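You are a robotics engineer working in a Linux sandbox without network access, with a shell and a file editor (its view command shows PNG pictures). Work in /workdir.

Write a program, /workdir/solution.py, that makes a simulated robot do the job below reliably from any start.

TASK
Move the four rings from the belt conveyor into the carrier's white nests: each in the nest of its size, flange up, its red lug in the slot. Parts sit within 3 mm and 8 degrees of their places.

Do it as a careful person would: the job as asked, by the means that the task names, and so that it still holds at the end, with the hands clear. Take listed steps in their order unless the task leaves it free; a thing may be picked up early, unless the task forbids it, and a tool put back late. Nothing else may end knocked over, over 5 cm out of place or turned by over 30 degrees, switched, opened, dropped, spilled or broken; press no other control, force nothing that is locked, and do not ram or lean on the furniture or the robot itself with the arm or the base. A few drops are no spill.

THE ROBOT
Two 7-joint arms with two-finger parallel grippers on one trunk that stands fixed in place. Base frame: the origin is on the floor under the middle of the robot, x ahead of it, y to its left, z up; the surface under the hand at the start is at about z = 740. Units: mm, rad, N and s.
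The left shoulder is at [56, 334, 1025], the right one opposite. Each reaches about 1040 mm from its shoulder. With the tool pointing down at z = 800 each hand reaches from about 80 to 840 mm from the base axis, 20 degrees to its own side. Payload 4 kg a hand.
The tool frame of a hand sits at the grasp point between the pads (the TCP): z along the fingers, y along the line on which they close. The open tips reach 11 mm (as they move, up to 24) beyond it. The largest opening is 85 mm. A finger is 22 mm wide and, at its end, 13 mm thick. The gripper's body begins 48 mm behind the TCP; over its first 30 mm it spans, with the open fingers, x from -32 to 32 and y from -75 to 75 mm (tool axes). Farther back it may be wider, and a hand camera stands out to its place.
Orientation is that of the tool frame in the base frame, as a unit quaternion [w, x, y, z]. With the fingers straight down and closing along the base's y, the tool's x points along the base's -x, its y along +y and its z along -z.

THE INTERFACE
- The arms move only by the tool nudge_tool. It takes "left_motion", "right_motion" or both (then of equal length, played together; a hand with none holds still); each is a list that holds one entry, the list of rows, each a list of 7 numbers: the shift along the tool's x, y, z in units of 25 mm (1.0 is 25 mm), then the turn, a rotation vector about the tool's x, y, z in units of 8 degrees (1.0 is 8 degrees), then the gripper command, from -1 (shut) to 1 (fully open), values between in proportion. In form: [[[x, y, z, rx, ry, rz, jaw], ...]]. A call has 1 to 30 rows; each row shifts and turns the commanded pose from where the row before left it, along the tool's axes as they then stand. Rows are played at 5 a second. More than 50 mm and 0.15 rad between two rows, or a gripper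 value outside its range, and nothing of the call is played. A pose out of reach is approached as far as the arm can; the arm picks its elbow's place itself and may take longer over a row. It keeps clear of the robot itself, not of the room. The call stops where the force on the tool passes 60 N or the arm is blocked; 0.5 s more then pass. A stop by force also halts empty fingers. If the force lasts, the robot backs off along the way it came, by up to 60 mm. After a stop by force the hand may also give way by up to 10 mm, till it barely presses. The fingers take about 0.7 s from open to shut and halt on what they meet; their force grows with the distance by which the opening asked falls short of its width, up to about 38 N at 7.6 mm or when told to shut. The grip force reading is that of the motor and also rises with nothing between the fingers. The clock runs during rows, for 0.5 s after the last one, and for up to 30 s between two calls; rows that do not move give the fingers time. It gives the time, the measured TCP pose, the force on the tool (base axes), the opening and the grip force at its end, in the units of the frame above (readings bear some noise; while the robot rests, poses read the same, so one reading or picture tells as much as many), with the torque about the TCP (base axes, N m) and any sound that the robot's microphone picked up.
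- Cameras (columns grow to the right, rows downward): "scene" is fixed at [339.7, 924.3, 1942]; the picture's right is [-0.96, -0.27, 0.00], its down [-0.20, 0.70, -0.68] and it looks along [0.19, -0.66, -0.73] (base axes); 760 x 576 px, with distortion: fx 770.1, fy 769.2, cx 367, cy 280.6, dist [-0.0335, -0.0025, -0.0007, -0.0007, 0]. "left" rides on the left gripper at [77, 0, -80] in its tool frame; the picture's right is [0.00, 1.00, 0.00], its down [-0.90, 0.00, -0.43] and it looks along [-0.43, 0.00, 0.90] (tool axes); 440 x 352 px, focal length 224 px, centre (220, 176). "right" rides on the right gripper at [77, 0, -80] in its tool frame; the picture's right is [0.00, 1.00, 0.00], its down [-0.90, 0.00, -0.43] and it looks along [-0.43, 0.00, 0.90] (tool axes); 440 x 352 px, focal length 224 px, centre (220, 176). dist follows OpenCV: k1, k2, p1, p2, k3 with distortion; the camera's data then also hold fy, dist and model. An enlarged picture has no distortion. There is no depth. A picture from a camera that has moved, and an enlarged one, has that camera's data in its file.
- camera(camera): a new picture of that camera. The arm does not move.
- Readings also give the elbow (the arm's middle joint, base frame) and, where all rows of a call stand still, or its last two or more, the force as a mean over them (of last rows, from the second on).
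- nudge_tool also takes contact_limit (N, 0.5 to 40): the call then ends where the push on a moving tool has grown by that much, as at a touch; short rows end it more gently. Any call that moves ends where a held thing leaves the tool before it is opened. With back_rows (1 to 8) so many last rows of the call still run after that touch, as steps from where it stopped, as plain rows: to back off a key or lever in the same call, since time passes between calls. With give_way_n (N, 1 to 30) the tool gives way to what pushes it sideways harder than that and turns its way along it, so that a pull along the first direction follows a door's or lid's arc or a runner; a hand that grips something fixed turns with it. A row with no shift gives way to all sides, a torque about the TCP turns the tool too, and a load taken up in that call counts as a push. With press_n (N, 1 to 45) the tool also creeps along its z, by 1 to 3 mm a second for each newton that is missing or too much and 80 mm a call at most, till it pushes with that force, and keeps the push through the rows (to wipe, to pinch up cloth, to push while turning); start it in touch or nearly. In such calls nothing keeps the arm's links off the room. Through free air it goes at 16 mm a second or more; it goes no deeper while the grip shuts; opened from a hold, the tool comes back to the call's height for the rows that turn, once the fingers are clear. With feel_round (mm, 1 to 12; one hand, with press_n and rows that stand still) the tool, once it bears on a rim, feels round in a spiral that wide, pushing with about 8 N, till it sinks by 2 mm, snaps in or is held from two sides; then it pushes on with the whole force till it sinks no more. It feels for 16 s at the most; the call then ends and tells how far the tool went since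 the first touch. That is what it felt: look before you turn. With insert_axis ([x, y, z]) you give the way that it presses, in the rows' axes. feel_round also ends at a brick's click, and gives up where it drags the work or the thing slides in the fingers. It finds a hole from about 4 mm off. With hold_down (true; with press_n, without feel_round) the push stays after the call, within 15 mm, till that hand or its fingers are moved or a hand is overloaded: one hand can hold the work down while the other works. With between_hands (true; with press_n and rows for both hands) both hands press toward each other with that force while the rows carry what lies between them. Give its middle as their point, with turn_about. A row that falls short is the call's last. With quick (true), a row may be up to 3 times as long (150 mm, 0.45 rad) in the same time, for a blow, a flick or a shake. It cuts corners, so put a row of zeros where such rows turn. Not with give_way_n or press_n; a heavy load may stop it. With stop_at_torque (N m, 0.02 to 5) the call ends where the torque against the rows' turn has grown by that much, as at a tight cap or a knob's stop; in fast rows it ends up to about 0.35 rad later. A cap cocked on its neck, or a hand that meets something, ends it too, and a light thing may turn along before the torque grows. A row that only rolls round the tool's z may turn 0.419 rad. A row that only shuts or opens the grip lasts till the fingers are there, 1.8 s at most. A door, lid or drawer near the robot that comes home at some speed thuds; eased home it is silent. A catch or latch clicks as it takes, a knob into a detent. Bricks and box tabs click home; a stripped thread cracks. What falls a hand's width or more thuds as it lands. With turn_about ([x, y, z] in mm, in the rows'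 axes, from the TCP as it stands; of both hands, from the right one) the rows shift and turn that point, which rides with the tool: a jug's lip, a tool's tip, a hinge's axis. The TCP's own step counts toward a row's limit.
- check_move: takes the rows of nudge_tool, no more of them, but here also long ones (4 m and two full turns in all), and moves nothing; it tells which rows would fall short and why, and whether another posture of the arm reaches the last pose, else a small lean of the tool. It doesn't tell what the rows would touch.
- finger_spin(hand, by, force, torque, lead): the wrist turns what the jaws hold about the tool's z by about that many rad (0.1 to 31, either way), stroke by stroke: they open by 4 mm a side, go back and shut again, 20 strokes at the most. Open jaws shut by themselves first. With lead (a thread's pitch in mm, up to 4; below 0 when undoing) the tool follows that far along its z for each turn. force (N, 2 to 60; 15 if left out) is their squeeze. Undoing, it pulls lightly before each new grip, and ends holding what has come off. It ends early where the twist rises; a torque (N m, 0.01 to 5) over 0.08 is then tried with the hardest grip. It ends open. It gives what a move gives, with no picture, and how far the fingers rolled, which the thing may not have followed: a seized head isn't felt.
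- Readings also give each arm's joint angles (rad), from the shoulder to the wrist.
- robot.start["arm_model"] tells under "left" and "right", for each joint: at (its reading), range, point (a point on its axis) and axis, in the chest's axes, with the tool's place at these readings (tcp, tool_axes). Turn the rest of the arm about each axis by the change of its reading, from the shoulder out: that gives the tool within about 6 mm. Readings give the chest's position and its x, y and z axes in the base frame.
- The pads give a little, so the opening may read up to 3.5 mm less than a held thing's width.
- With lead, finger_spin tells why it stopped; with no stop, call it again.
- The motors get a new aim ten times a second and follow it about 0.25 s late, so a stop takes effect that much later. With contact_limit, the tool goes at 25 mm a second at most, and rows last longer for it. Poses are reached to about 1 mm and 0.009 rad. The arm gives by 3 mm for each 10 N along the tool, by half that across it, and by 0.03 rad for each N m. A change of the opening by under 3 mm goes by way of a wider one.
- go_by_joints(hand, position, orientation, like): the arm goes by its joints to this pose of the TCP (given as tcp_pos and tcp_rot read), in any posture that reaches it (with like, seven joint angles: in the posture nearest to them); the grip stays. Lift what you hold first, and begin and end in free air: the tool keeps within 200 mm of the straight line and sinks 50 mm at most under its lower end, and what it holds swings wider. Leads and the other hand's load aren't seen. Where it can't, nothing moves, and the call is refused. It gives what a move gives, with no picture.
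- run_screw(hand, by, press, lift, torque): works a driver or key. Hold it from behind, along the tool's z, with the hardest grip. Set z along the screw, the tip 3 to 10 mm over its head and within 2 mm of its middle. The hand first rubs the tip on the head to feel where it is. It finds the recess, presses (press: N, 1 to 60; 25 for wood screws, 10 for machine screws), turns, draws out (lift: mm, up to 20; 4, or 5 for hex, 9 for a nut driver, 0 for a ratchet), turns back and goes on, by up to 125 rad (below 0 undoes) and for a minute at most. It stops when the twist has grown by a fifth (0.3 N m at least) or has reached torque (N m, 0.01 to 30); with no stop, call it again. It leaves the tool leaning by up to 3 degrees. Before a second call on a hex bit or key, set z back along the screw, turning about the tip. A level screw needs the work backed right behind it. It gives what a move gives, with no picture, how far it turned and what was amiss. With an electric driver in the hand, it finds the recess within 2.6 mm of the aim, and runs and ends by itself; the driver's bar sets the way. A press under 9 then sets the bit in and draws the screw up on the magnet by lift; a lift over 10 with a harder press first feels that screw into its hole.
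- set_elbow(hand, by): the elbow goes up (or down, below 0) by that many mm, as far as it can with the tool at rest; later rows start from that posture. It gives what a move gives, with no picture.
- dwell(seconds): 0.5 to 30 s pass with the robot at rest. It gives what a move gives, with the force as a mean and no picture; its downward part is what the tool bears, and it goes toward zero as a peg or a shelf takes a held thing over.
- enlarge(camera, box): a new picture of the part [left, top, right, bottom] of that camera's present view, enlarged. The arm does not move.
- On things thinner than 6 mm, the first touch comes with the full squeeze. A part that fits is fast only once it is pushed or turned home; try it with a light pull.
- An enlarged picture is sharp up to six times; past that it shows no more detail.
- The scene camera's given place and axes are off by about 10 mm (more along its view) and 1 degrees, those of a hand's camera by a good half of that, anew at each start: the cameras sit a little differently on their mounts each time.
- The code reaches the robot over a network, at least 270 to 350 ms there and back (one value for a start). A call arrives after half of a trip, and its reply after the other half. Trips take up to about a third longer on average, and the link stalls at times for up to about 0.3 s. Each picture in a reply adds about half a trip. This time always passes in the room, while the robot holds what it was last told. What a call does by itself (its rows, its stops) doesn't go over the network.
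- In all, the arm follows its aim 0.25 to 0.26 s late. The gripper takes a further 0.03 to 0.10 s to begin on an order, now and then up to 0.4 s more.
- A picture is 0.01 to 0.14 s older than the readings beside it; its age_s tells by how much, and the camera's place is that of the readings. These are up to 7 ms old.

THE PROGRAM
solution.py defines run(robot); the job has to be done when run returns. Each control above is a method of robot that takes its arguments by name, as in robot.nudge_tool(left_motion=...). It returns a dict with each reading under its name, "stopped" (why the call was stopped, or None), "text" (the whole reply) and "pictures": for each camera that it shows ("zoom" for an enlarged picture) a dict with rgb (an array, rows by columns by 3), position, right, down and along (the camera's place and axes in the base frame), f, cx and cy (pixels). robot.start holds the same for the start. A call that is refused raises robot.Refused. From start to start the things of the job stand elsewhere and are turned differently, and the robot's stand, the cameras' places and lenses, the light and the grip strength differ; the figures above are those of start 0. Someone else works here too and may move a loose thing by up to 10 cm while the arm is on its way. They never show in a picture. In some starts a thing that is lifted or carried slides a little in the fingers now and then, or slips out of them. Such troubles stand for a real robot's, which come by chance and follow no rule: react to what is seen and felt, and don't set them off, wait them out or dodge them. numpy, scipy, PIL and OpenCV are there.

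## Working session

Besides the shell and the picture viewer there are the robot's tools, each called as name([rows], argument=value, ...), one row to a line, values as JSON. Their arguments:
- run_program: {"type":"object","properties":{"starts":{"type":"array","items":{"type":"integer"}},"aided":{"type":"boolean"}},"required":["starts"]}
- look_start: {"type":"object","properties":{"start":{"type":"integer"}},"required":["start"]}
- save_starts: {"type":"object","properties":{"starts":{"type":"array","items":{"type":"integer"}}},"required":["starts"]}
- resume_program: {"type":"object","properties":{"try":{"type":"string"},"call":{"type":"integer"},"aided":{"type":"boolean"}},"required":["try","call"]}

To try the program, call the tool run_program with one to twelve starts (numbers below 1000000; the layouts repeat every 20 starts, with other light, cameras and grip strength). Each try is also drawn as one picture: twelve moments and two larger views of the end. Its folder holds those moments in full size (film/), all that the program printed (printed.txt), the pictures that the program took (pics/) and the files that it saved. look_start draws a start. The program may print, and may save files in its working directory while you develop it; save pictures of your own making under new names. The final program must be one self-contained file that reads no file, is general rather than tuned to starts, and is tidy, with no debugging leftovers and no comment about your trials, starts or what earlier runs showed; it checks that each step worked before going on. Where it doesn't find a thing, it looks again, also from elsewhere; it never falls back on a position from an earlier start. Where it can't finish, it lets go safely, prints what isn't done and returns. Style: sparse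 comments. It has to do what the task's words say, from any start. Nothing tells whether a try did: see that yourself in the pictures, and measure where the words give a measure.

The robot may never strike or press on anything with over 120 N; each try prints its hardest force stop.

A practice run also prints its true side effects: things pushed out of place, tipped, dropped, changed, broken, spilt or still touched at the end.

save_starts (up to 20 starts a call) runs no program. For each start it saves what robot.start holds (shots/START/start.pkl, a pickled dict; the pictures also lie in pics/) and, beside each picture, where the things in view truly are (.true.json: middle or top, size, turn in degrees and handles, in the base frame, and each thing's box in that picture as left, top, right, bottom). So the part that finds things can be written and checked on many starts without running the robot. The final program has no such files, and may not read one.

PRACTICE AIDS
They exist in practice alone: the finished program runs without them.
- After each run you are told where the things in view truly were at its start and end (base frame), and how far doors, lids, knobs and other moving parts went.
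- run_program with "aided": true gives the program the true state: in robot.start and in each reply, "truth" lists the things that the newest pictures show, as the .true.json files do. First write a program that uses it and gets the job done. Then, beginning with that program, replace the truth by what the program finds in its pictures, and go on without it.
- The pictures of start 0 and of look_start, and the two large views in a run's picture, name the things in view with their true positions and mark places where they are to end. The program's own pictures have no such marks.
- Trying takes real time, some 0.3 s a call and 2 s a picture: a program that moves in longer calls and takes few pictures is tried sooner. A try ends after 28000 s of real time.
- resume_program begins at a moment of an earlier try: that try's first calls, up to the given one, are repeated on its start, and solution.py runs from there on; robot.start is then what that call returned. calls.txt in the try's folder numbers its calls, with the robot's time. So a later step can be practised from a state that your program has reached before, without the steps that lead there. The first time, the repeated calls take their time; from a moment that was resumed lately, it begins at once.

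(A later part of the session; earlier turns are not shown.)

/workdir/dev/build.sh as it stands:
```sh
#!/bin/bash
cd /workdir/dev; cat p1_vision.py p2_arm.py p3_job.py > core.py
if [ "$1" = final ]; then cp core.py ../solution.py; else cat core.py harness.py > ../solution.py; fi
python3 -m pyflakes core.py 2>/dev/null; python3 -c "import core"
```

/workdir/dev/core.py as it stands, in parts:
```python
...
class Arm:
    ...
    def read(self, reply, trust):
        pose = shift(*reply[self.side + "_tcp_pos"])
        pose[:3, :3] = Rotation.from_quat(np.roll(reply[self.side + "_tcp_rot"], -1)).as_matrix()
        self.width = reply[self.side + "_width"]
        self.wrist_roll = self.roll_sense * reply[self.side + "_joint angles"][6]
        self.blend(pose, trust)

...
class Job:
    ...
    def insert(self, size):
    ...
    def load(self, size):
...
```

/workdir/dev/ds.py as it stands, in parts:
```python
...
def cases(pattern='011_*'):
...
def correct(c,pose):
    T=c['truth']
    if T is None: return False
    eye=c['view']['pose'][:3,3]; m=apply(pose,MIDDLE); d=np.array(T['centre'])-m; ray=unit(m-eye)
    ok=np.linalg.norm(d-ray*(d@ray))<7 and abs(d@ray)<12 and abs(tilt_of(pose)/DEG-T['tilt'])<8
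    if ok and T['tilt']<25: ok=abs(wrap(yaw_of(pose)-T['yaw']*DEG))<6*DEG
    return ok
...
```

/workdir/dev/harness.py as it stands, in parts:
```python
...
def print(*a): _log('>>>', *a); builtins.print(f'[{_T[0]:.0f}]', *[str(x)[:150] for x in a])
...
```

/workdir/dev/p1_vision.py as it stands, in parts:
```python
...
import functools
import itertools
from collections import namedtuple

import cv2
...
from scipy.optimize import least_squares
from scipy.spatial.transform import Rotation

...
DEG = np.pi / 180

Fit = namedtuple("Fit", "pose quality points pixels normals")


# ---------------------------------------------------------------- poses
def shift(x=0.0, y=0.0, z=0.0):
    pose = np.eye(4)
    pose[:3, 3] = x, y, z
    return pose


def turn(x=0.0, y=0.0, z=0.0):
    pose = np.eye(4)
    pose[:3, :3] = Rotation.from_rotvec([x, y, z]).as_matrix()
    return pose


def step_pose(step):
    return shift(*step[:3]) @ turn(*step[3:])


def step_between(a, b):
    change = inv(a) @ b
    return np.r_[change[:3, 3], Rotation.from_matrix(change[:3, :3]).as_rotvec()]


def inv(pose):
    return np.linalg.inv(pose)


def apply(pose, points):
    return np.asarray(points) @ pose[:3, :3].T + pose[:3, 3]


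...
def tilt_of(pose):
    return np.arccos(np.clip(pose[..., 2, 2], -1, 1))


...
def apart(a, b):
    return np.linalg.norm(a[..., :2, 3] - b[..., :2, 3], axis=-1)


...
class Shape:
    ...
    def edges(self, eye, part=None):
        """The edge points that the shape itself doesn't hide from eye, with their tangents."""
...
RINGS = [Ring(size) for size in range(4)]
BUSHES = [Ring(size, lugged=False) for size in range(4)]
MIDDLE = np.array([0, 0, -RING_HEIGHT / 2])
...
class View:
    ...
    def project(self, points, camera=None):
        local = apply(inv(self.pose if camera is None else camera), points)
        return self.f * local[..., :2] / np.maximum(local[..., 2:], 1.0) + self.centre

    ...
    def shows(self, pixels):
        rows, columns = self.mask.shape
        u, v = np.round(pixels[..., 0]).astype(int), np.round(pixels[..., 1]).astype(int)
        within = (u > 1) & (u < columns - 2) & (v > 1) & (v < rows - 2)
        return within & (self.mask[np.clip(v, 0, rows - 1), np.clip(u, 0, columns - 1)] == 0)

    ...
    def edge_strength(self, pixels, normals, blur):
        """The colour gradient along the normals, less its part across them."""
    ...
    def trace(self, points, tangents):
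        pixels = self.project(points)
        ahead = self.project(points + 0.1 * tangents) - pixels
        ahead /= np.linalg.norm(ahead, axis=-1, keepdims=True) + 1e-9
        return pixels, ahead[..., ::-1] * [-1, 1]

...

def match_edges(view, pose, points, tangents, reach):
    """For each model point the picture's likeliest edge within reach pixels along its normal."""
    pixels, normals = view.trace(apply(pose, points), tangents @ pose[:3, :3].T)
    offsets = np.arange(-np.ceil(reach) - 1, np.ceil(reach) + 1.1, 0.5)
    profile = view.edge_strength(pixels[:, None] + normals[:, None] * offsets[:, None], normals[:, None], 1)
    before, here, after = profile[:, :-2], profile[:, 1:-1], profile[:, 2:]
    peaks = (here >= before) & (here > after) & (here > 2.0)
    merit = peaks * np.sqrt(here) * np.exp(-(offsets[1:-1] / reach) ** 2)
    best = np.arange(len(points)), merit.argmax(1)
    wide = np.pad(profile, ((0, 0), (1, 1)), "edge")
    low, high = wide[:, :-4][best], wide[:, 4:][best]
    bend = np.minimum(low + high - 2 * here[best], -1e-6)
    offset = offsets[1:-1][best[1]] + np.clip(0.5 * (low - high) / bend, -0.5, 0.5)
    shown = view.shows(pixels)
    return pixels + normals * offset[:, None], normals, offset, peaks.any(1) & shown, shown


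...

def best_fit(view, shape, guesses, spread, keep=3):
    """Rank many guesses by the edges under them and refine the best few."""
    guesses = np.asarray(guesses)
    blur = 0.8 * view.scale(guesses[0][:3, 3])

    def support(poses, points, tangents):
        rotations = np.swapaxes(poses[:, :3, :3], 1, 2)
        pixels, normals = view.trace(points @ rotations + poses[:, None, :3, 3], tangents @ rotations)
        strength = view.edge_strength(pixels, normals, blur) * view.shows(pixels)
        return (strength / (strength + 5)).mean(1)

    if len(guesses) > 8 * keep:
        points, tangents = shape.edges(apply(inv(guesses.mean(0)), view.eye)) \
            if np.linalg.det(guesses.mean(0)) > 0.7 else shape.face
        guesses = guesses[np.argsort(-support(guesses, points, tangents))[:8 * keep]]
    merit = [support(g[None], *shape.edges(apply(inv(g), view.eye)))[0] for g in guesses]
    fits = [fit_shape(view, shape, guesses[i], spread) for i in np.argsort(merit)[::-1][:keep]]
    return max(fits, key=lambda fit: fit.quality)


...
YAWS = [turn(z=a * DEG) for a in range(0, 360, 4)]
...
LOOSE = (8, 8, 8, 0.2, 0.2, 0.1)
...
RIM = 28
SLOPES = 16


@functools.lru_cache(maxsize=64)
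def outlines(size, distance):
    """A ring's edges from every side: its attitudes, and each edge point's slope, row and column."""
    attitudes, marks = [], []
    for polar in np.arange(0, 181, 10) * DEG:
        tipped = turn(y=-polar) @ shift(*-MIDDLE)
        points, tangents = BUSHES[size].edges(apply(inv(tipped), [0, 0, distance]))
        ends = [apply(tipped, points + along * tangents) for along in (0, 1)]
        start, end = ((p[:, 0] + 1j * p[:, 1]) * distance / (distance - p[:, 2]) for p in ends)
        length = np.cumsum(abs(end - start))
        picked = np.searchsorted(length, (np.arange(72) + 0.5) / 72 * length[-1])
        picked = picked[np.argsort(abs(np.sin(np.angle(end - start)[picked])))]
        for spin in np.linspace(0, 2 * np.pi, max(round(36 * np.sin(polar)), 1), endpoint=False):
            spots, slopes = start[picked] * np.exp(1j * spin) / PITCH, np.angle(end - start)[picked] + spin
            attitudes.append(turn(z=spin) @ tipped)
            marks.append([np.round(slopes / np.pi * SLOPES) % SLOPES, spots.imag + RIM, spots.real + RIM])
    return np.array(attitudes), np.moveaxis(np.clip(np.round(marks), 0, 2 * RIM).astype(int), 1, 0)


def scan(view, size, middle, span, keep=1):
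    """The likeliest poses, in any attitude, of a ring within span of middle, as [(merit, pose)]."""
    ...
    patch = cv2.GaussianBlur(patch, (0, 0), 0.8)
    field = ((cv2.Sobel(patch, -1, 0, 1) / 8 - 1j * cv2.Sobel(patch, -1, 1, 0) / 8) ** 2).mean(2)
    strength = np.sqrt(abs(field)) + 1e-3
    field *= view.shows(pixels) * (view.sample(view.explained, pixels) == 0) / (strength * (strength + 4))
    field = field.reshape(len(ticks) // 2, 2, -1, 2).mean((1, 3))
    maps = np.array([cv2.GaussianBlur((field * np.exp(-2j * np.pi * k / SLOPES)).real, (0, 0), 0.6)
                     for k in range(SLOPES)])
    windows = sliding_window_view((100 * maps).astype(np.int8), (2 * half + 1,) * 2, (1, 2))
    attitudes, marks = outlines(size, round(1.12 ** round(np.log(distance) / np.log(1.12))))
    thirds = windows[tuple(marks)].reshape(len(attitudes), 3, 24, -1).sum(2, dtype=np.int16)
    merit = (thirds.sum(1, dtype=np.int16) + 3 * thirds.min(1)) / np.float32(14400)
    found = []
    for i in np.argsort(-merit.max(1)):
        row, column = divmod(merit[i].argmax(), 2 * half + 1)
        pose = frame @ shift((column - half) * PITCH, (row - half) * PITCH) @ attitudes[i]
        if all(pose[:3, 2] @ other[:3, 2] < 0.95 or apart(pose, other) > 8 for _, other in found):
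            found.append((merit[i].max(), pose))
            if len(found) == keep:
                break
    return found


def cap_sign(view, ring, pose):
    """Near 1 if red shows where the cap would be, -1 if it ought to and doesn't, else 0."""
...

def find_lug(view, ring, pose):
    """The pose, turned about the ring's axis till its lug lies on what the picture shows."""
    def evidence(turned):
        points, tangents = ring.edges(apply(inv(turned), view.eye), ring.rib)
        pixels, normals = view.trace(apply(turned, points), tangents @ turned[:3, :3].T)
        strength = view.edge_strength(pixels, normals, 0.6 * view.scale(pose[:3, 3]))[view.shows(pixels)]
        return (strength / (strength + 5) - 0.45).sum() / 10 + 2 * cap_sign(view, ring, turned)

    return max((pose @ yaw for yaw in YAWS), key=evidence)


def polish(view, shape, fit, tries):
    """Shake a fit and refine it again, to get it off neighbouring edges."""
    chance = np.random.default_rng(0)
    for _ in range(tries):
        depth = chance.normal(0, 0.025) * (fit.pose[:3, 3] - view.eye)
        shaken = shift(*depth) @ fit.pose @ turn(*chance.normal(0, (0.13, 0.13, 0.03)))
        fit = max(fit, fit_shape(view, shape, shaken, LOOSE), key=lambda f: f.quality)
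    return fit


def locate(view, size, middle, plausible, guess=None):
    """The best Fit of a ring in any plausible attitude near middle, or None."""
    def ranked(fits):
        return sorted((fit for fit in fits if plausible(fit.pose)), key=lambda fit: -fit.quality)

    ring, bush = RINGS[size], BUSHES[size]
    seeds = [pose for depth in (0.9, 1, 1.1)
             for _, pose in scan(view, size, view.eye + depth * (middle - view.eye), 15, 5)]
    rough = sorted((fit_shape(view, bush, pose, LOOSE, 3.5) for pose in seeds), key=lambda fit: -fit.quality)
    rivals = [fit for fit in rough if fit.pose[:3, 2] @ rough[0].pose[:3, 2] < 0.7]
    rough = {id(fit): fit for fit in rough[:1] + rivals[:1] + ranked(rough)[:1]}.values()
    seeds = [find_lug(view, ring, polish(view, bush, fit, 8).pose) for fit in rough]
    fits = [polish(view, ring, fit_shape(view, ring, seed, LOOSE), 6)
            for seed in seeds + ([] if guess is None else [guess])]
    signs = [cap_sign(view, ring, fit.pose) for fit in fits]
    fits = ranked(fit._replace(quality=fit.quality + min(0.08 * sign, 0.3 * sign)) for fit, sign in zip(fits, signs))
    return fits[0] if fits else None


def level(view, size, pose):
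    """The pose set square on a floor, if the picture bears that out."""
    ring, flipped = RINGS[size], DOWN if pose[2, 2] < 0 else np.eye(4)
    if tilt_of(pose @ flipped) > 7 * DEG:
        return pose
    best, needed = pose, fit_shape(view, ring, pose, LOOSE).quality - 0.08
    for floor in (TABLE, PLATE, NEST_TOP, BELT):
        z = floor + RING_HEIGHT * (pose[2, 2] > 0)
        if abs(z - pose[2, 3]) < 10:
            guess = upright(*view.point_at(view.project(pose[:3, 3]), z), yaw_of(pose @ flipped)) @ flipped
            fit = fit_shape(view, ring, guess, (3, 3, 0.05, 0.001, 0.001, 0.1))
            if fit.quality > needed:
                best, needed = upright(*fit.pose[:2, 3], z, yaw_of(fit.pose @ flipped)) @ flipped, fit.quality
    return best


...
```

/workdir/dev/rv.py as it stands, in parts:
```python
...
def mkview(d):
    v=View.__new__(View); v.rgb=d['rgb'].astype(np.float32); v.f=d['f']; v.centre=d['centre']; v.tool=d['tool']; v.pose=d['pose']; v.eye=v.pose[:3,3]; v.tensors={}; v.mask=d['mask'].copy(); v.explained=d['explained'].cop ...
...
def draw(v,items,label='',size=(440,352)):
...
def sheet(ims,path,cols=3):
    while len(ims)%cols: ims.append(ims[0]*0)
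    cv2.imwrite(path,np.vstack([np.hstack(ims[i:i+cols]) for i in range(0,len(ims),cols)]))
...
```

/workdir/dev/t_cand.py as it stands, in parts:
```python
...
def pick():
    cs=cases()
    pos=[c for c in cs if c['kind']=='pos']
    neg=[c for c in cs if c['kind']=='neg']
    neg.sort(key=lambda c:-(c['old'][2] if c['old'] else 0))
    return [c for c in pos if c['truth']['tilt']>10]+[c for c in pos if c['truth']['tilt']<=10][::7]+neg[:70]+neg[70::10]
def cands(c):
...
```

View /tmp/rv.png

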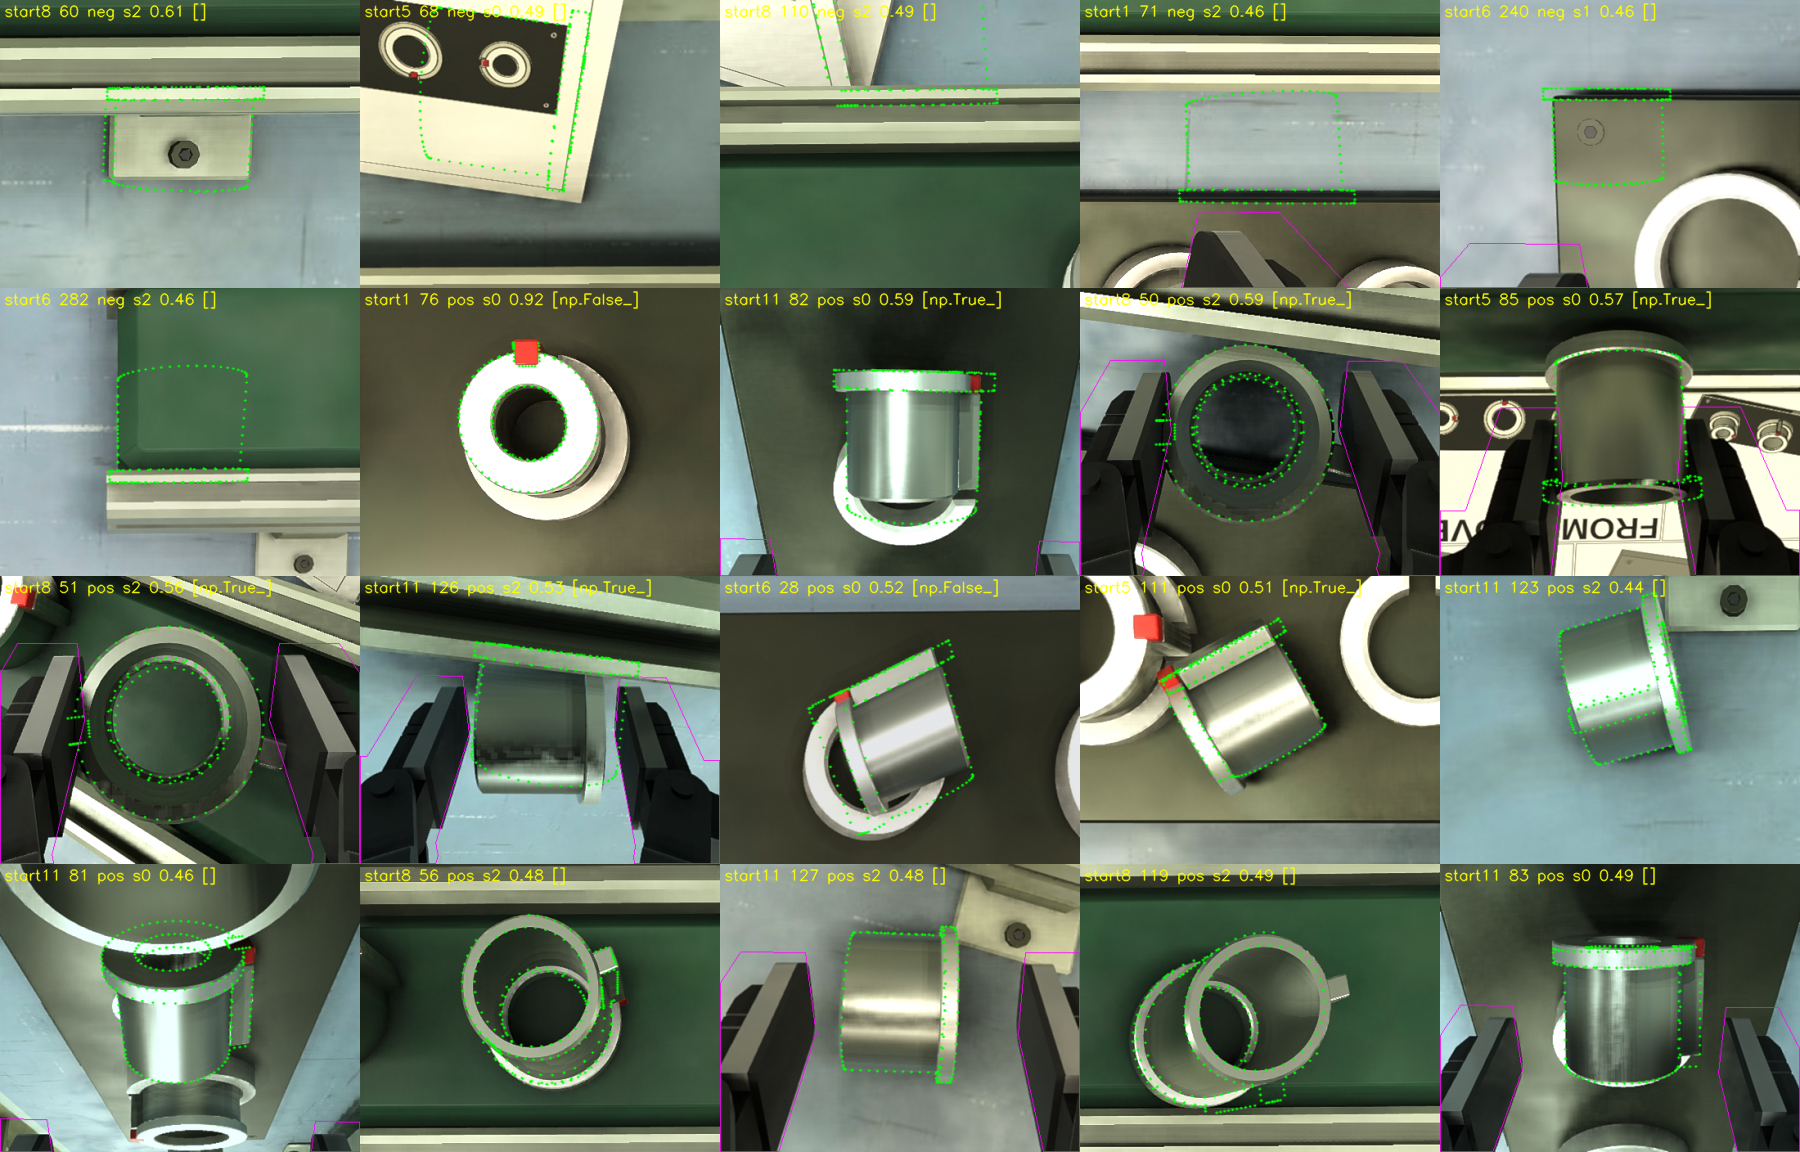

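```bash
cd /workdir/dev; python3 - <<'EOF'
s=open('p1_vision.py').read()
a=s.index('def match_edges('); b=s.index('def best_fit(')
s=s[:a]+'''Match = namedtuple("Match", "points pixels normals offset found shown share")


def match_edges(view, shape, pose, reach):
    """For each visible model point the picture's likeliest edge within reach pixels along its normal."""
    points, tangents = shape.edges(apply(inv(pose), view.eye))
    pixels, normals = view.trace(apply(pose, points), tangents @ pose[:3, :3].T)
    offsets = np.arange(-np.ceil(reach) - 1, np.ceil(reach) + 1.1, 0.5)
    profile = view.edge_strength(pixels[:, None] + normals[:, None] * offsets[:, None], normals[:, None], 1)
    before, here, after = profile[:, :-2], profile[:, 1:-1], profile[:, 2:]
    peaks = (here >= before) & (here > after) & (here > 2.0)
    merit = peaks * np.sqrt(here) * np.exp(-(offsets[1:-1] / reach) ** 2)
    best = np.arange(len(points)), merit.argmax(1)
    wide = np.pad(profile, ((0, 0), (1, 1)), "edge")
    low, high = wide[:, :-4][best], wide[:, 4:][best]
    bend = np.minimum(low + high - 2 * here[best], -1e-6)
    offset = offsets[1:-1][best[1]] + np.clip(0.5 * (low - high) / bend, -0.5, 0.5)
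    shown = view.shows(pixels)
    crowd = 1 - cdist(pixels, pixels, "sqeuclidean") / (2.5 * view.scale(pose[:3, 3])) ** 2
    return Match(points, pixels + normals * offset[:, None], normals, offset, peaks.any(1) & shown, shown,
                 1 / np.maximum(crowd, 0).sum(1))


def fit_shape(view, shape, guess, spread, reach=2.5):
    """Refine a pose on the picture's edges. spread: the guess's uncertainty along and about its axes.

    The quality is the share of the outline's length that is matched, in the direction where that is least.
    """
    pose, scale, firm = guess, view.scale(guess[:3, 3]), 1 / np.asarray(spread, float) ** 2
    for span in np.array([1, 0.75, 0.5, 0.35, 0.25, 0.25]) * reach * scale:
        span = max(span, 1.3)
        match = match_edges(view, shape, pose, span)
        if match.found.sum() < 25:
            return Fit(guess, 0.0, None, None, None)
        points, pixels, normals, *_, share = (field[match.found] for field in match)
        for _ in range(4):
            relative = inv(view.pose) @ pose
            local = apply(relative, points)
            plane = local[:, :2] / local[:, 2:]
            error = ((view.f * plane + view.centre - pixels) * normals).sum(1)
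            pull = (np.c_[normals, -(normals * plane).sum(1)] * view.f / local[:, 2:]) @ relative[:3, :3]
            jacobian = np.c_[pull, np.cross(points, pull)]
            weight = 1.5 * share / (1 + (error / (0.4 * span)) ** 2) / max(1, span / 2) ** 2
            normal = jacobian.T @ (jacobian * weight[:, None]) + np.diag(firm)
            gradient = jacobian.T @ (weight * error) + firm * step_between(guess, pose)
            pose = pose @ step_pose(-np.linalg.solve(normal, gradient))
    tolerance = max(0.7, 0.4 * scale)
    match = match_edges(view, shape, pose, 1.5 * tolerance)
    good = match.found & (abs(match.offset) < tolerance)
    angles = np.arange(0, 180, 15) * DEG
    length = match.share * (np.c_[np.cos(angles), np.sin(angles)] @ match.normals.T) ** 4
    quality = (length @ good / (length @ np.where(match.shown, 1, 0.15) + 1e-9)).min()
    return Fit(pose, quality, match.points[good], match.pixels[good], match.normals[good])


'''+s[b:]
s=s.replace('from scipy.spatial.transform','from scipy.spatial.distance import cdist\nfrom scipy.spatial.transform')
a=s.index('def find_lug('); b=s.index('def level(')
s=s[:a]+'''def find_lug(view, ring, pose):
    """The best Fit of the lugged ring for a pose whose turn about the ring's axis is unknown."""
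    def evidence(turned):
        points, tangents = ring.edges(apply(inv(turned), view.eye), ring.rib)
        pixels, normals = view.trace(apply(turned, points), tangents @ turned[:3, :3].T)
        strength = view.edge_strength(pixels, normals, 0.6 * view.scale(pose[:3, 3]))[view.shows(pixels)]
        return (strength / (strength + 5) - 0.45).sum() / 10 + 2 * cap_sign(view, ring, turned)

    merits = np.array([evidence(pose @ yaw) for yaw in YAWS])
    peaks = [i for i in np.argsort(-merits) if merits[i] == maximum_filter(merits, 7, mode="wrap")[i]]
    return max((fit_ring(view, ring, pose @ YAWS[i]) for i in peaks[:3]), key=quality_of)


def fit_ring(view, ring, guess):
    fit = fit_shape(view, ring, guess, LOOSE)
    sign = cap_sign(view, ring, fit.pose) if ring.lug else 0
    return fit._replace(quality=fit.quality + min(0.08 * sign, 0.25 * sign))


def polish(view, ring, fit, tries):
    """Shake a fit and refine it again, to get it off neighbouring edges."""
    chance = np.random.default_rng(0)
    for _ in range(tries):
        depth = chance.normal(0, 0.025) * (fit.pose[:3, 3] - view.eye)
        shaken = shift(*depth) @ fit.pose @ shift(*MIDDLE) @ turn(*chance.normal(0, (0.13, 0.13, 0.03))) @ shift(*-MIDDLE)
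        fit = max(fit, fit_ring(view, ring, shaken), key=quality_of)
    return fit


def alike(a, b):
    return a[:3, 2] @ b[:3, 2] > 0.93 and np.linalg.norm(apply(a, MIDDLE) - apply(b, MIDDLE)) < 9


def locate(view, size, middle, plausible, guess=None):
    """The best Fit of a ring in any plausible attitude near middle, or None. One like the guess is favoured."""
    ring, bush, fits = RINGS[size], BUSHES[size], []
    if guess is not None:
        fits.append(polish(view, ring, fit_ring(view, ring, guess), 5))
        if fits[0].quality > 0.82 and plausible(fits[0].pose):
            return fits[0]
    seeds = [pose for depth in (0.9, 1, 1.1)
             for _, pose in scan(view, size, view.eye + depth * (middle - view.eye), 20, 6)]
    rough = []
    for fit in sorted((fit_shape(view, bush, pose, LOOSE, 3.5) for pose in seeds), key=quality_of, reverse=True):
        rough += [] if any(alike(fit.pose, other.pose) for other in rough) else [fit]
    rough = sorted((polish(view, bush, fit, 6) for fit in rough[:6]), key=quality_of, reverse=True)
    rough = [fit.pose for fit in rough if plausible(fit.pose)][:3] + [fit.pose for fit in fits]
    fits += [polish(view, ring, find_lug(view, ring, pose), 6) for pose in rough]
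    fits = [fit._replace(quality=fit.quality + 0.1 * (guess is not None and alike(fit.pose, guess))) for fit in fits]
    return max((fit for fit in fits if plausible(fit.pose)), key=quality_of, default=None)


'''+s[b:]
s=s.replace('''Fit = namedtuple("Fit", "pose quality points pixels normals")
''','''Fit = namedtuple("Fit", "pose quality points pixels normals")
quality_of = operator.attrgetter("quality")
''').replace('import itertools\n','import itertools\nimport operator\n')
s=s.replace('return max(fits, key=lambda fit: fit.quality)','return max(fits, key=quality_of)')
open('p1_vision.py','w').write(s)
EOF
./build.sh; cat > t_loc2.py <<'EOF'
import os; os.environ['OMP_NUM_THREADS']='1'; os.environ['OPENBLAS_NUM_THREADS']='1'
from ds import *
import multiprocessing as mp, time
from t_cand import pick
def one(a):
    c,g=a
    f=locate(mkview(c['view']),c['size'],c['middle'],lambda p:True,c['guess'] if g else None)
    return f.pose,f.quality
if __name__=='__main__':
    L=pick(); L=[c for c in L if c['kind']=='pos' and c['truth']['tilt']>10]+[c for c in L if c['kind']=='pos' and c['truth']['tilt']<=10][::3]+[c for c in L if c['kind']=='neg'][:50]
    t=time.time()
    with mp.Pool(2) as p: R=p.map(one,[(c,len(sys.argv)>1) for c in L],4)
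    pickle.dump(list(zip(L,R)),open('/tmp/loc2.pkl','wb'))
    print(len(L),time.time()-t)
    pos=[(q,k) for k,(c,(p,q)) in enumerate(zip(L,R)) if c['kind']=='pos' and correct(c,p)]
    wrong=[(q,k) for k,(c,(p,q)) in enumerate(zip(L,R)) if c['kind']=='pos' and not correct(c,p)]
    neg=[(q,k) for k,(c,(p,q)) in enumerate(zip(L,R)) if c['kind']=='neg']
    print('pos',len(pos),np.percentile([q for q,k in pos],[0,2,5,20,50]).round(2),'wrong',np.round(sorted(q for q,k in wrong),2),'neg',np.round(sorted(q for q,k in neg)[-12:],2))
    ims=[]
    for q,k in sorted(neg)[::-1][:3]+sorted(wrong)[::-1][:8]+sorted(pos)[:4]:
        c=L[k]; ims.append(draw(mkview(c['view']),[(RINGS[c['size']],R[k][0],(0,255,0))],f"{c['run'][4:]} {c['i']} {c['kind']} s{c['size']} {q:.2f} {correct(c,R[k][0])}",(320,256)))
    sheet(ims,'/tmp/rv.png',5)
EOF
python3 t_loc2.py
```

```text
198 132.12657117843628
pos 122 [0.57 0.6  0.65 0.74 0.81] wrong [0.39 0.44 0.46 0.5  0.51 0.51 0.54 0.54 0.57 0.57 0.58 0.59 0.6  0.6
 0.6  0.61 0.61 0.67 0.68 0.71 0.73 0.76 0.77 0.81 0.82 0.83] neg [0.48 0.48 0.49 0.5  0.5  0.51 0.51 0.52 0.55 0.57 0.65 0.69]
```

View /tmp/rv.png

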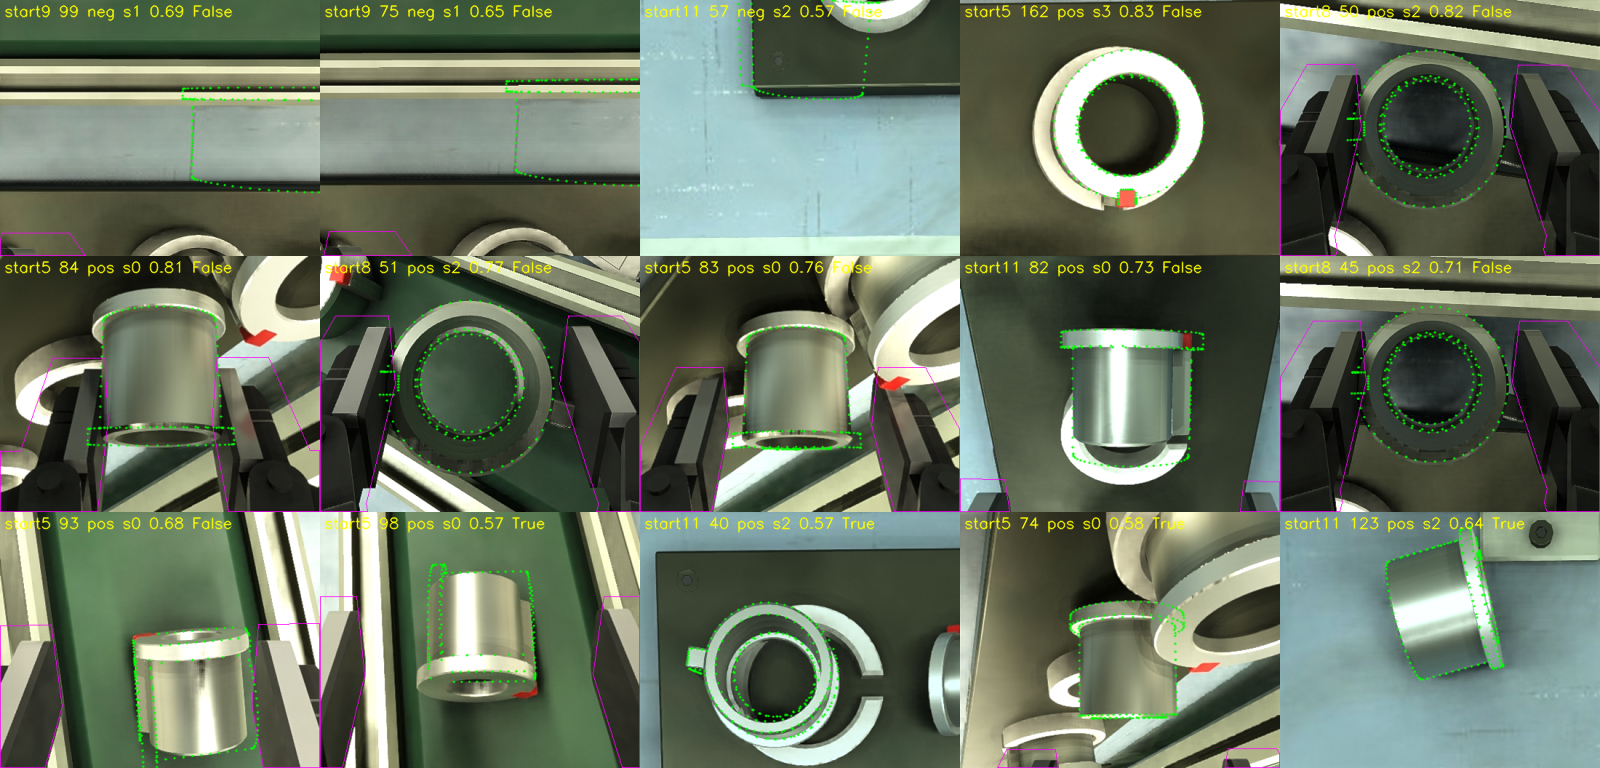

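```bash
cd /workdir/dev; python3 - <<'EOF'
s=open('p1_vision.py').read()
s=s.replace('''    quality = (length @ good / (length @ np.where(match.shown, 1, 0.15) + 1e-9)).min()
    return Fit(pose, quality, match.points[good], match.pixels[good], match.normals[good])''',
'''    quality = (length @ good / (length @ np.where(match.shown, 1, 0.3) + 1e-9)).min()
    proof = match.share @ (good - 0.5 * (match.shown & ~good)) / (5 * shape.radius)
    return Fit(pose, quality, quality + proof, match.points[good], match.pixels[good], match.normals[good])''')
s=s.replace('return Fit(guess, 0.0, None, None, None)','return Fit(guess, 0.0, 0.0, None, None, None)')
s=s.replace('"pose quality points pixels normals"','"pose quality merit points pixels normals"').replace('quality_of = operator.attrgetter("quality")','merit_of = operator.attrgetter("merit")').replace('quality_of','merit_of')
s=s.replace('''    return fit._replace(quality=fit.quality + min(0.08 * sign, 0.25 * sign))''','''    return fit._replace(quality=fit.quality + min(0.08 * sign, 0.25 * sign), merit=fit.merit + 0.3 * sign)''')
s=s.replace('''fit._replace(quality=fit.quality + 0.1 * (guess is not None and alike(fit.pose, guess)))''','''fit._replace(merit=fit.merit + 0.25 * (guess is not None and alike(fit.pose, guess)))''')
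s=s.replace('20, 6)]','20, 10)]').replace('rough[:6]','rough[:8]')
open('p1_vision.py','w').write(s)
EOF
./build.sh; python3 t_loc2.py
```

```text
198 176.61669325828552
pos 133 [0.51 0.58 0.63 0.73 0.81] wrong [0.3  0.41 0.42 0.48 0.55 0.57 0.58 0.6  0.6  0.61 0.62 0.69 0.71 0.76
 0.81] neg [0.48 0.48 0.48 0.49 0.5  0.51 0.52 0.53 0.57 0.57 0.61 0.7 ]
```

View /tmp/rv.png

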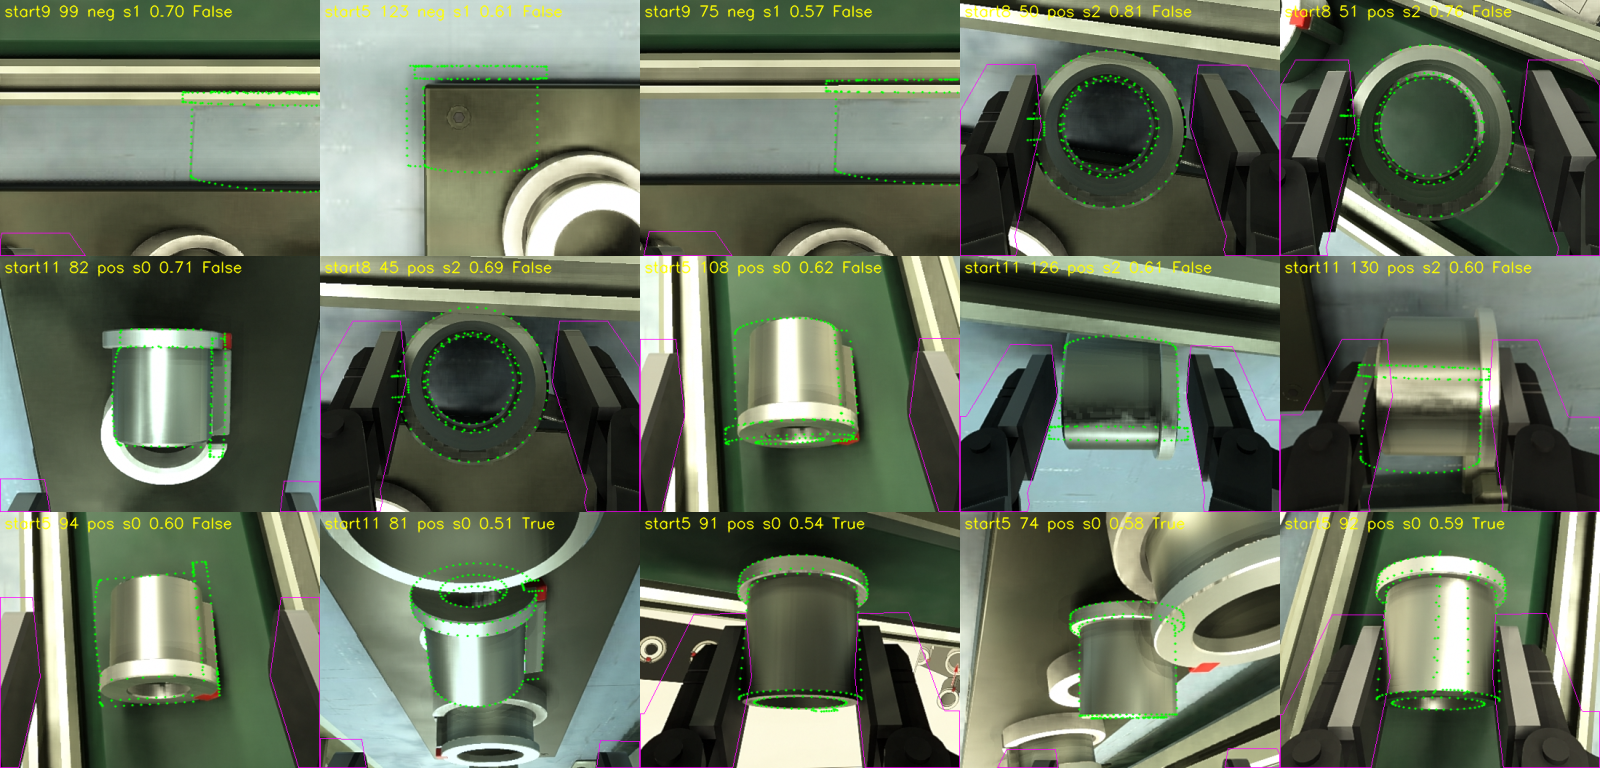

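```bash
cd /workdir/dev; cat > /tmp/a.py <<'EOF'
import sys; sys.path.insert(0,'/workdir/dev')
from ds import *
cs={(c['run'],c['i']):c for c in cases()}
ims=[]
for key in (('011_start5',94),('011_start5',108),('011_start11',82),('011_start11',126)):
    c=cs[key]; v=mkview(c['view']); size=c['size']; m=c['middle']; print(key,c['truth'],m.round(1), None if c['guess'] is None else correct(c,c['guess']))
    seeds=[(mer,pose,d) for d in (0.9,1,1.1) for mer,pose in scan(v,size,v.eye+d*(m-v.eye),20,10)]
    seeds.sort(key=lambda s:-s[0])
    print([(round(float(s[0]),2),s[2],int(tilt_of(s[1])/DEG),int(np.arctan2(s[1][1,2],s[1][0,2])/DEG)) for s in seeds[:12]])
    for mer,pose,d in seeds[:3]: ims.append(draw(v,[(BUSHES[size],pose,(0,255,0))],f'{mer:.2f}',(320,256)))
    f=fit_ring(v,RINGS[size],c['guess']); ims.append(draw(v,[(RINGS[size],c['guess'],(0,0,255)),(RINGS[size],f.pose,(0,255,0))],f'guess q{f.quality:.2f} m{f.merit:.2f}',(320,256)))
    f=polish(v,RINGS[size],f,20); ims.append(draw(v,[(RINGS[size],f.pose,(0,255,0))],f'guess q{f.quality:.2f} m{f.merit:.2f}',(320,256)))
sheet(ims,'/tmp/rv.png',5)
EOF
python3 /tmp/a.py
```

```text
('011_start5', 94) {'name': 'smallest lugged ring', 'centre': [612.0, 65.0, 816.0], 'size': [41.0, 38.0, 34.0], 'yaw': -10.0, 'tilt': 84, 'foot_top_z': [788.0, 845.0]} [611.1  65.3 817.8] True
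[(0.43, 1.1, 92, -95), (0.38, 1, 92, -95), (0.37, 0.9, 92, -95), (0.37, 1, 89, 179), (0.35, 0.9, 90, 0), (0.34, 0.9, 98, 169), (0.34, 1, 92, -10), (0.34, 1, 87, 89), (0.32, 1, 80, -5), (0.32, 0.9, 78, 173), (0.32, 1, 69, 178), (0.31, 1, 119, 174)]
('011_start5', 108) {'name': 'smallest lugged ring', 'centre': [612.0, 65.0, 816.0], 'size': [41.0, 38.0, 34.0], 'yaw': -10.0, 'tilt': 84, 'foot_top_z': [788.0, 845.0]} [610.4  63.8 818.2] True
[(0.46, 1.1, 93, -94), (0.4, 1, 93, -94), (0.38, 0.9, 93, -94), (0.37, 1, 89, -179), (0.36, 0.9, 97, 170), (0.36, 1, 76, 90), (0.36, 0.9, 78, 175), (0.35, 1, 80, -4), (0.35, 0.9, 90, 0), (0.34, 1, 95, 160), (0.34, 1, 92, -9), (0.33, 1, 76, 165)]
('011_start11', 82) {'name': 'smallest lugged ring', 'centre': [555.0, -18.0, 776.0], 'size': [41.0, 38.0, 34.0], 'yaw': -6.0, 'tilt': 119, 'foot_top_z': [748.0, 804.0]} [552.8 -19.4 775.1] True
[(0.3, 0.9, 121, 89), (0.29, 1, 111, 95), (0.24, 0.9, 77, -1), (0.23, 0.9, 94, -168), (0.23, 1.1, 111, 95), (0.22, 1.1, 82, 7), (0.22, 0.9, 77, -178), (0.22, 1, 82, 7), (0.22, 1, 77, -178), (0.22, 1, 50, 165), (0.22, 1.1, 94, -11), (0.21, 0.9, 82, 172)]
('011_start11', 126) {'name': 'large lugged ring', 'centre': [612.0, 238.0, 763.0], 'size': [53.0, 50.0, 34.0], 'yaw': 7.0, 'tilt': 84, 'foot_top_z': [725.0, 801.0]} [609.8 236.9 761.4] True
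[(0.46, 1, 33, 179), (0.45, 1.1, 33, 179), (0.45, 1.1, 53, -174), (0.42, 1.1, 136, 3), (0.41, 1.1, 155, -6), (0.41, 1, 144, -8), (0.41, 1, 53, -174), (0.4, 1, 137, 18), (0.37, 1, 125, 0), (0.32, 0.9, 33, 179), (0.31, 1.1, 120, -141), (0.31, 1.1, 147, 27)]
```

View /tmp/rv.png

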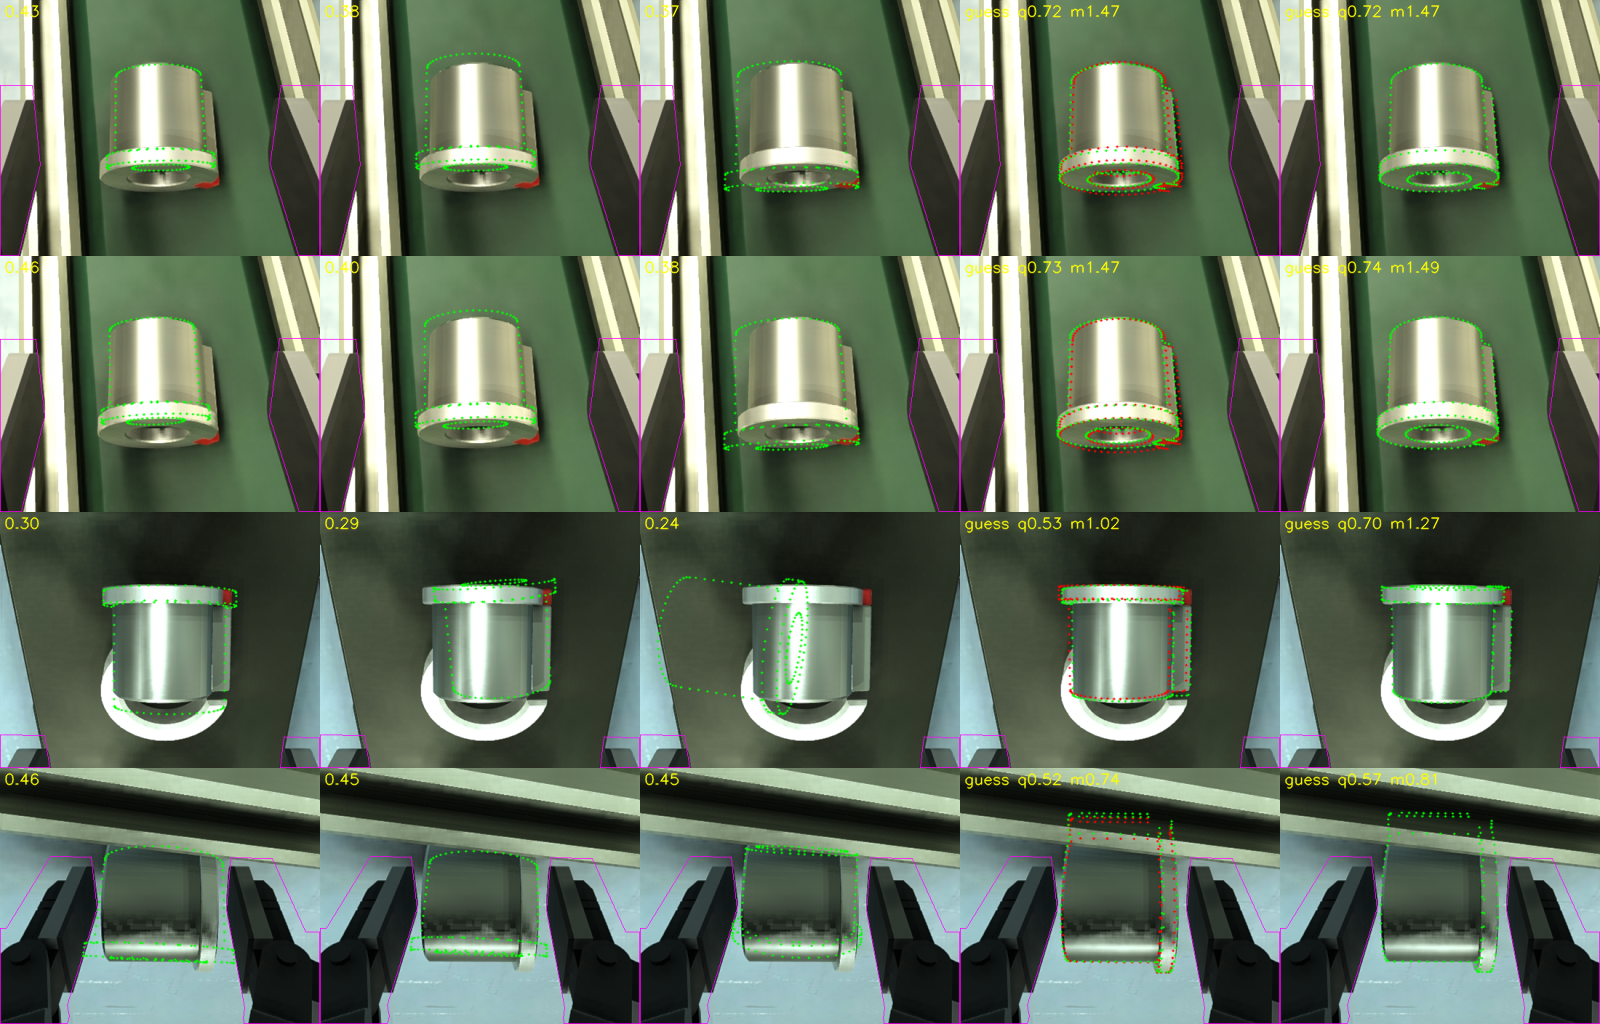

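```bash
cd /workdir/dev; python3 - <<'EOF'
s=open('p1_vision.py').read()
s=s.replace('''        length = np.cumsum(abs(end - start))
''','''        length = np.cumsum(shares(np.c_[start.real, start.imag]))
''')
s=s.replace('''    crowd = 1 - cdist(pixels, pixels, "sqeuclidean") / (2.5 * view.scale(pose[:3, 3])) ** 2
    return Match(points, pixels + normals * offset[:, None], normals, offset, peaks.any(1) & shown, shown,
                 1 / np.maximum(crowd, 0).sum(1))
''','''    return Match(points, pixels + normals * offset[:, None], normals, offset, peaks.any(1) & shown, shown,
                 shares(pixels / view.scale(pose[:3, 3])))
''')
s=s.replace('''Match = namedtuple("Match", "points pixels normals offset found shown share")

''','''Match = namedtuple("Match", "points pixels normals offset found shown share")


def shares(spots):
    """Weights for an outline's points (mm) that count crowded and coinciding edges only once."""
    return 1 / np.maximum(1 - cdist(spots, spots, "sqeuclidean") / 2.5 ** 2, 0).sum(1)

''')
s=s.replace('''    attitudes, marks = [], []
''','''    attitudes, lengths, marks = [], [], []
''').replace('''            attitudes.append(turn(z=spin) @ tipped)
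''','''            attitudes.append(turn(z=spin) @ tipped)
            lengths.append(length[-1])
''').replace('''    return np.array(attitudes), np.moveaxis(np.clip(np.round(marks), 0, 2 * RIM).astype(int), 1, 0)''',
'''    marks = np.moveaxis(np.clip(np.round(marks), 0, 2 * RIM).astype(int), 1, 0)
    return np.array(attitudes), np.float32(lengths / np.mean(lengths)), marks''')
s=s.replace('attitudes, marks = outlines(','attitudes, lengths, marks = outlines(')
s=s.replace('3 * thirds.min(1)) / np.float32(14400)','3 * thirds.min(1)) * (lengths[:, None] ** POW / 14400)')
s=s.replace('other[:3, 2] < 0.95 or','other[:3, 2] < DIV or')
s=s.replace('SLOPES = 16\n','SLOPES = 16\nPOW = 0.5\nDIV = 0.95\n')
open('p1_vision.py','w').write(s)
EOF
./build.sh; cat > mkref.py <<'EOF'
from ds import *
D=pickle.load(open('/tmp/cands.pkl','rb')); L2={(c['run'],c['i']):r for c,r in pickle.load(open('/tmp/loc2.pkl','rb'))}
out=[]
for c,r in D:
    if c['kind']!='pos' or (c['run'],c['i']) not in L2: continue
    v=mkview(c['view']); ring=RINGS[c['size']]
    ps=[p for _,p in r]+[L2[c['run'],c['i']][0]]
    fits=[polish(v,ring,fit_ring(v,ring,p),8) for p in ps if correct(c,p)]
    fits=[f for f in fits if correct(c,f.pose)]
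    if fits: out.append((c,max(fits,key=merit_of).pose))
pickle.dump(out,open('ref.pkl','wb')); print(len(out))
EOF
python3 mkref.py; cat > t_seed.py <<'EOF'
from ds import *
import core
R=pickle.load(open('ref.pkl','rb'))
for pw,div in ((0,.95),(.5,.95),(1,.95),(.5,.98),(1,.98)):
    core.POW,core.DIV=pw,div; ranks=[]
    for c,ref in R:
        v=mkview(c['view']); m=c['middle']
        seeds=sorted(((mer,pose) for d in (0.92,1,1.08) for mer,pose in scan(v,c['size'],v.eye+d*(m-v.eye),20,10)),key=lambda s:-s[0])
        def near(p): return p[:3,2]@ref[:3,2]>np.cos(13*DEG) and np.linalg.norm(v.project(apply(p,MIDDLE))-v.project(apply(ref,MIDDLE)))/v.scale(m)<3.5
        ranks.append(next((k for k,(mer,p) in enumerate(seeds) if near(p)),99))
    ranks=np.array(ranks); print(pw,div,[(ranks<k).sum() for k in (1,3,10,30)],len(ranks))
EOF
python3 t_seed.py
```

```text
146
0 0.95 [np.int64(85), np.int64(113), np.int64(130), np.int64(136)] 146
0.5 0.95 [np.int64(98), np.int64(118), np.int64(130), np.int64(134)] 146
1 0.95 [np.int64(95), np.int64(114), np.int64(123), np.int64(130)] 146
0.5 0.98 [np.int64(98), np.int64(120), np.int64(129), np.int64(133)] 146
1 0.98 [np.int64(95), np.int64(115), np.int64(123), np.int64(129)] 146
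```

```bash
cd /workdir/dev; python3 - <<'EOF'
s=open('p1_vision.py').read()
s=s.replace('SLOPES = 16\nPOW = 0.5\nDIV = 0.95\n','SLOPES = 16\n').replace('** POW','** 0.4').replace('< DIV or','< 0.98 or').replace('apart(pose, other) > 8 for','apart(pose, other) > 6 for')
s=s.replace('for depth in (0.9, 1, 1.1)','for depth in (0.92, 1, 1.08)').replace('20, 10)]','20, 14)]')
open('p1_vision.py','w').write(s)
EOF
./build.sh; python3 t_loc2.py; python3 t_loc2.py g
```

```text
198 190.7071340084076
pos 135 [0.51 0.6  0.65 0.73 0.81] wrong [0.35 0.36 0.4  0.42 0.44 0.48 0.49 0.53 0.56 0.56 0.57 0.61 0.74] neg [0.46 0.47 0.47 0.48 0.5  0.51 0.51 0.52 0.57 0.59 0.62 0.69]
198 163.06700348854065
pos 141 [0.49 0.55 0.6  0.73 0.81] wrong [0.35 0.4  0.44 0.57 0.58 0.61 0.67] neg [0.46 0.47 0.47 0.48 0.5  0.51 0.51 0.52 0.57 0.59 0.62 0.69]
```

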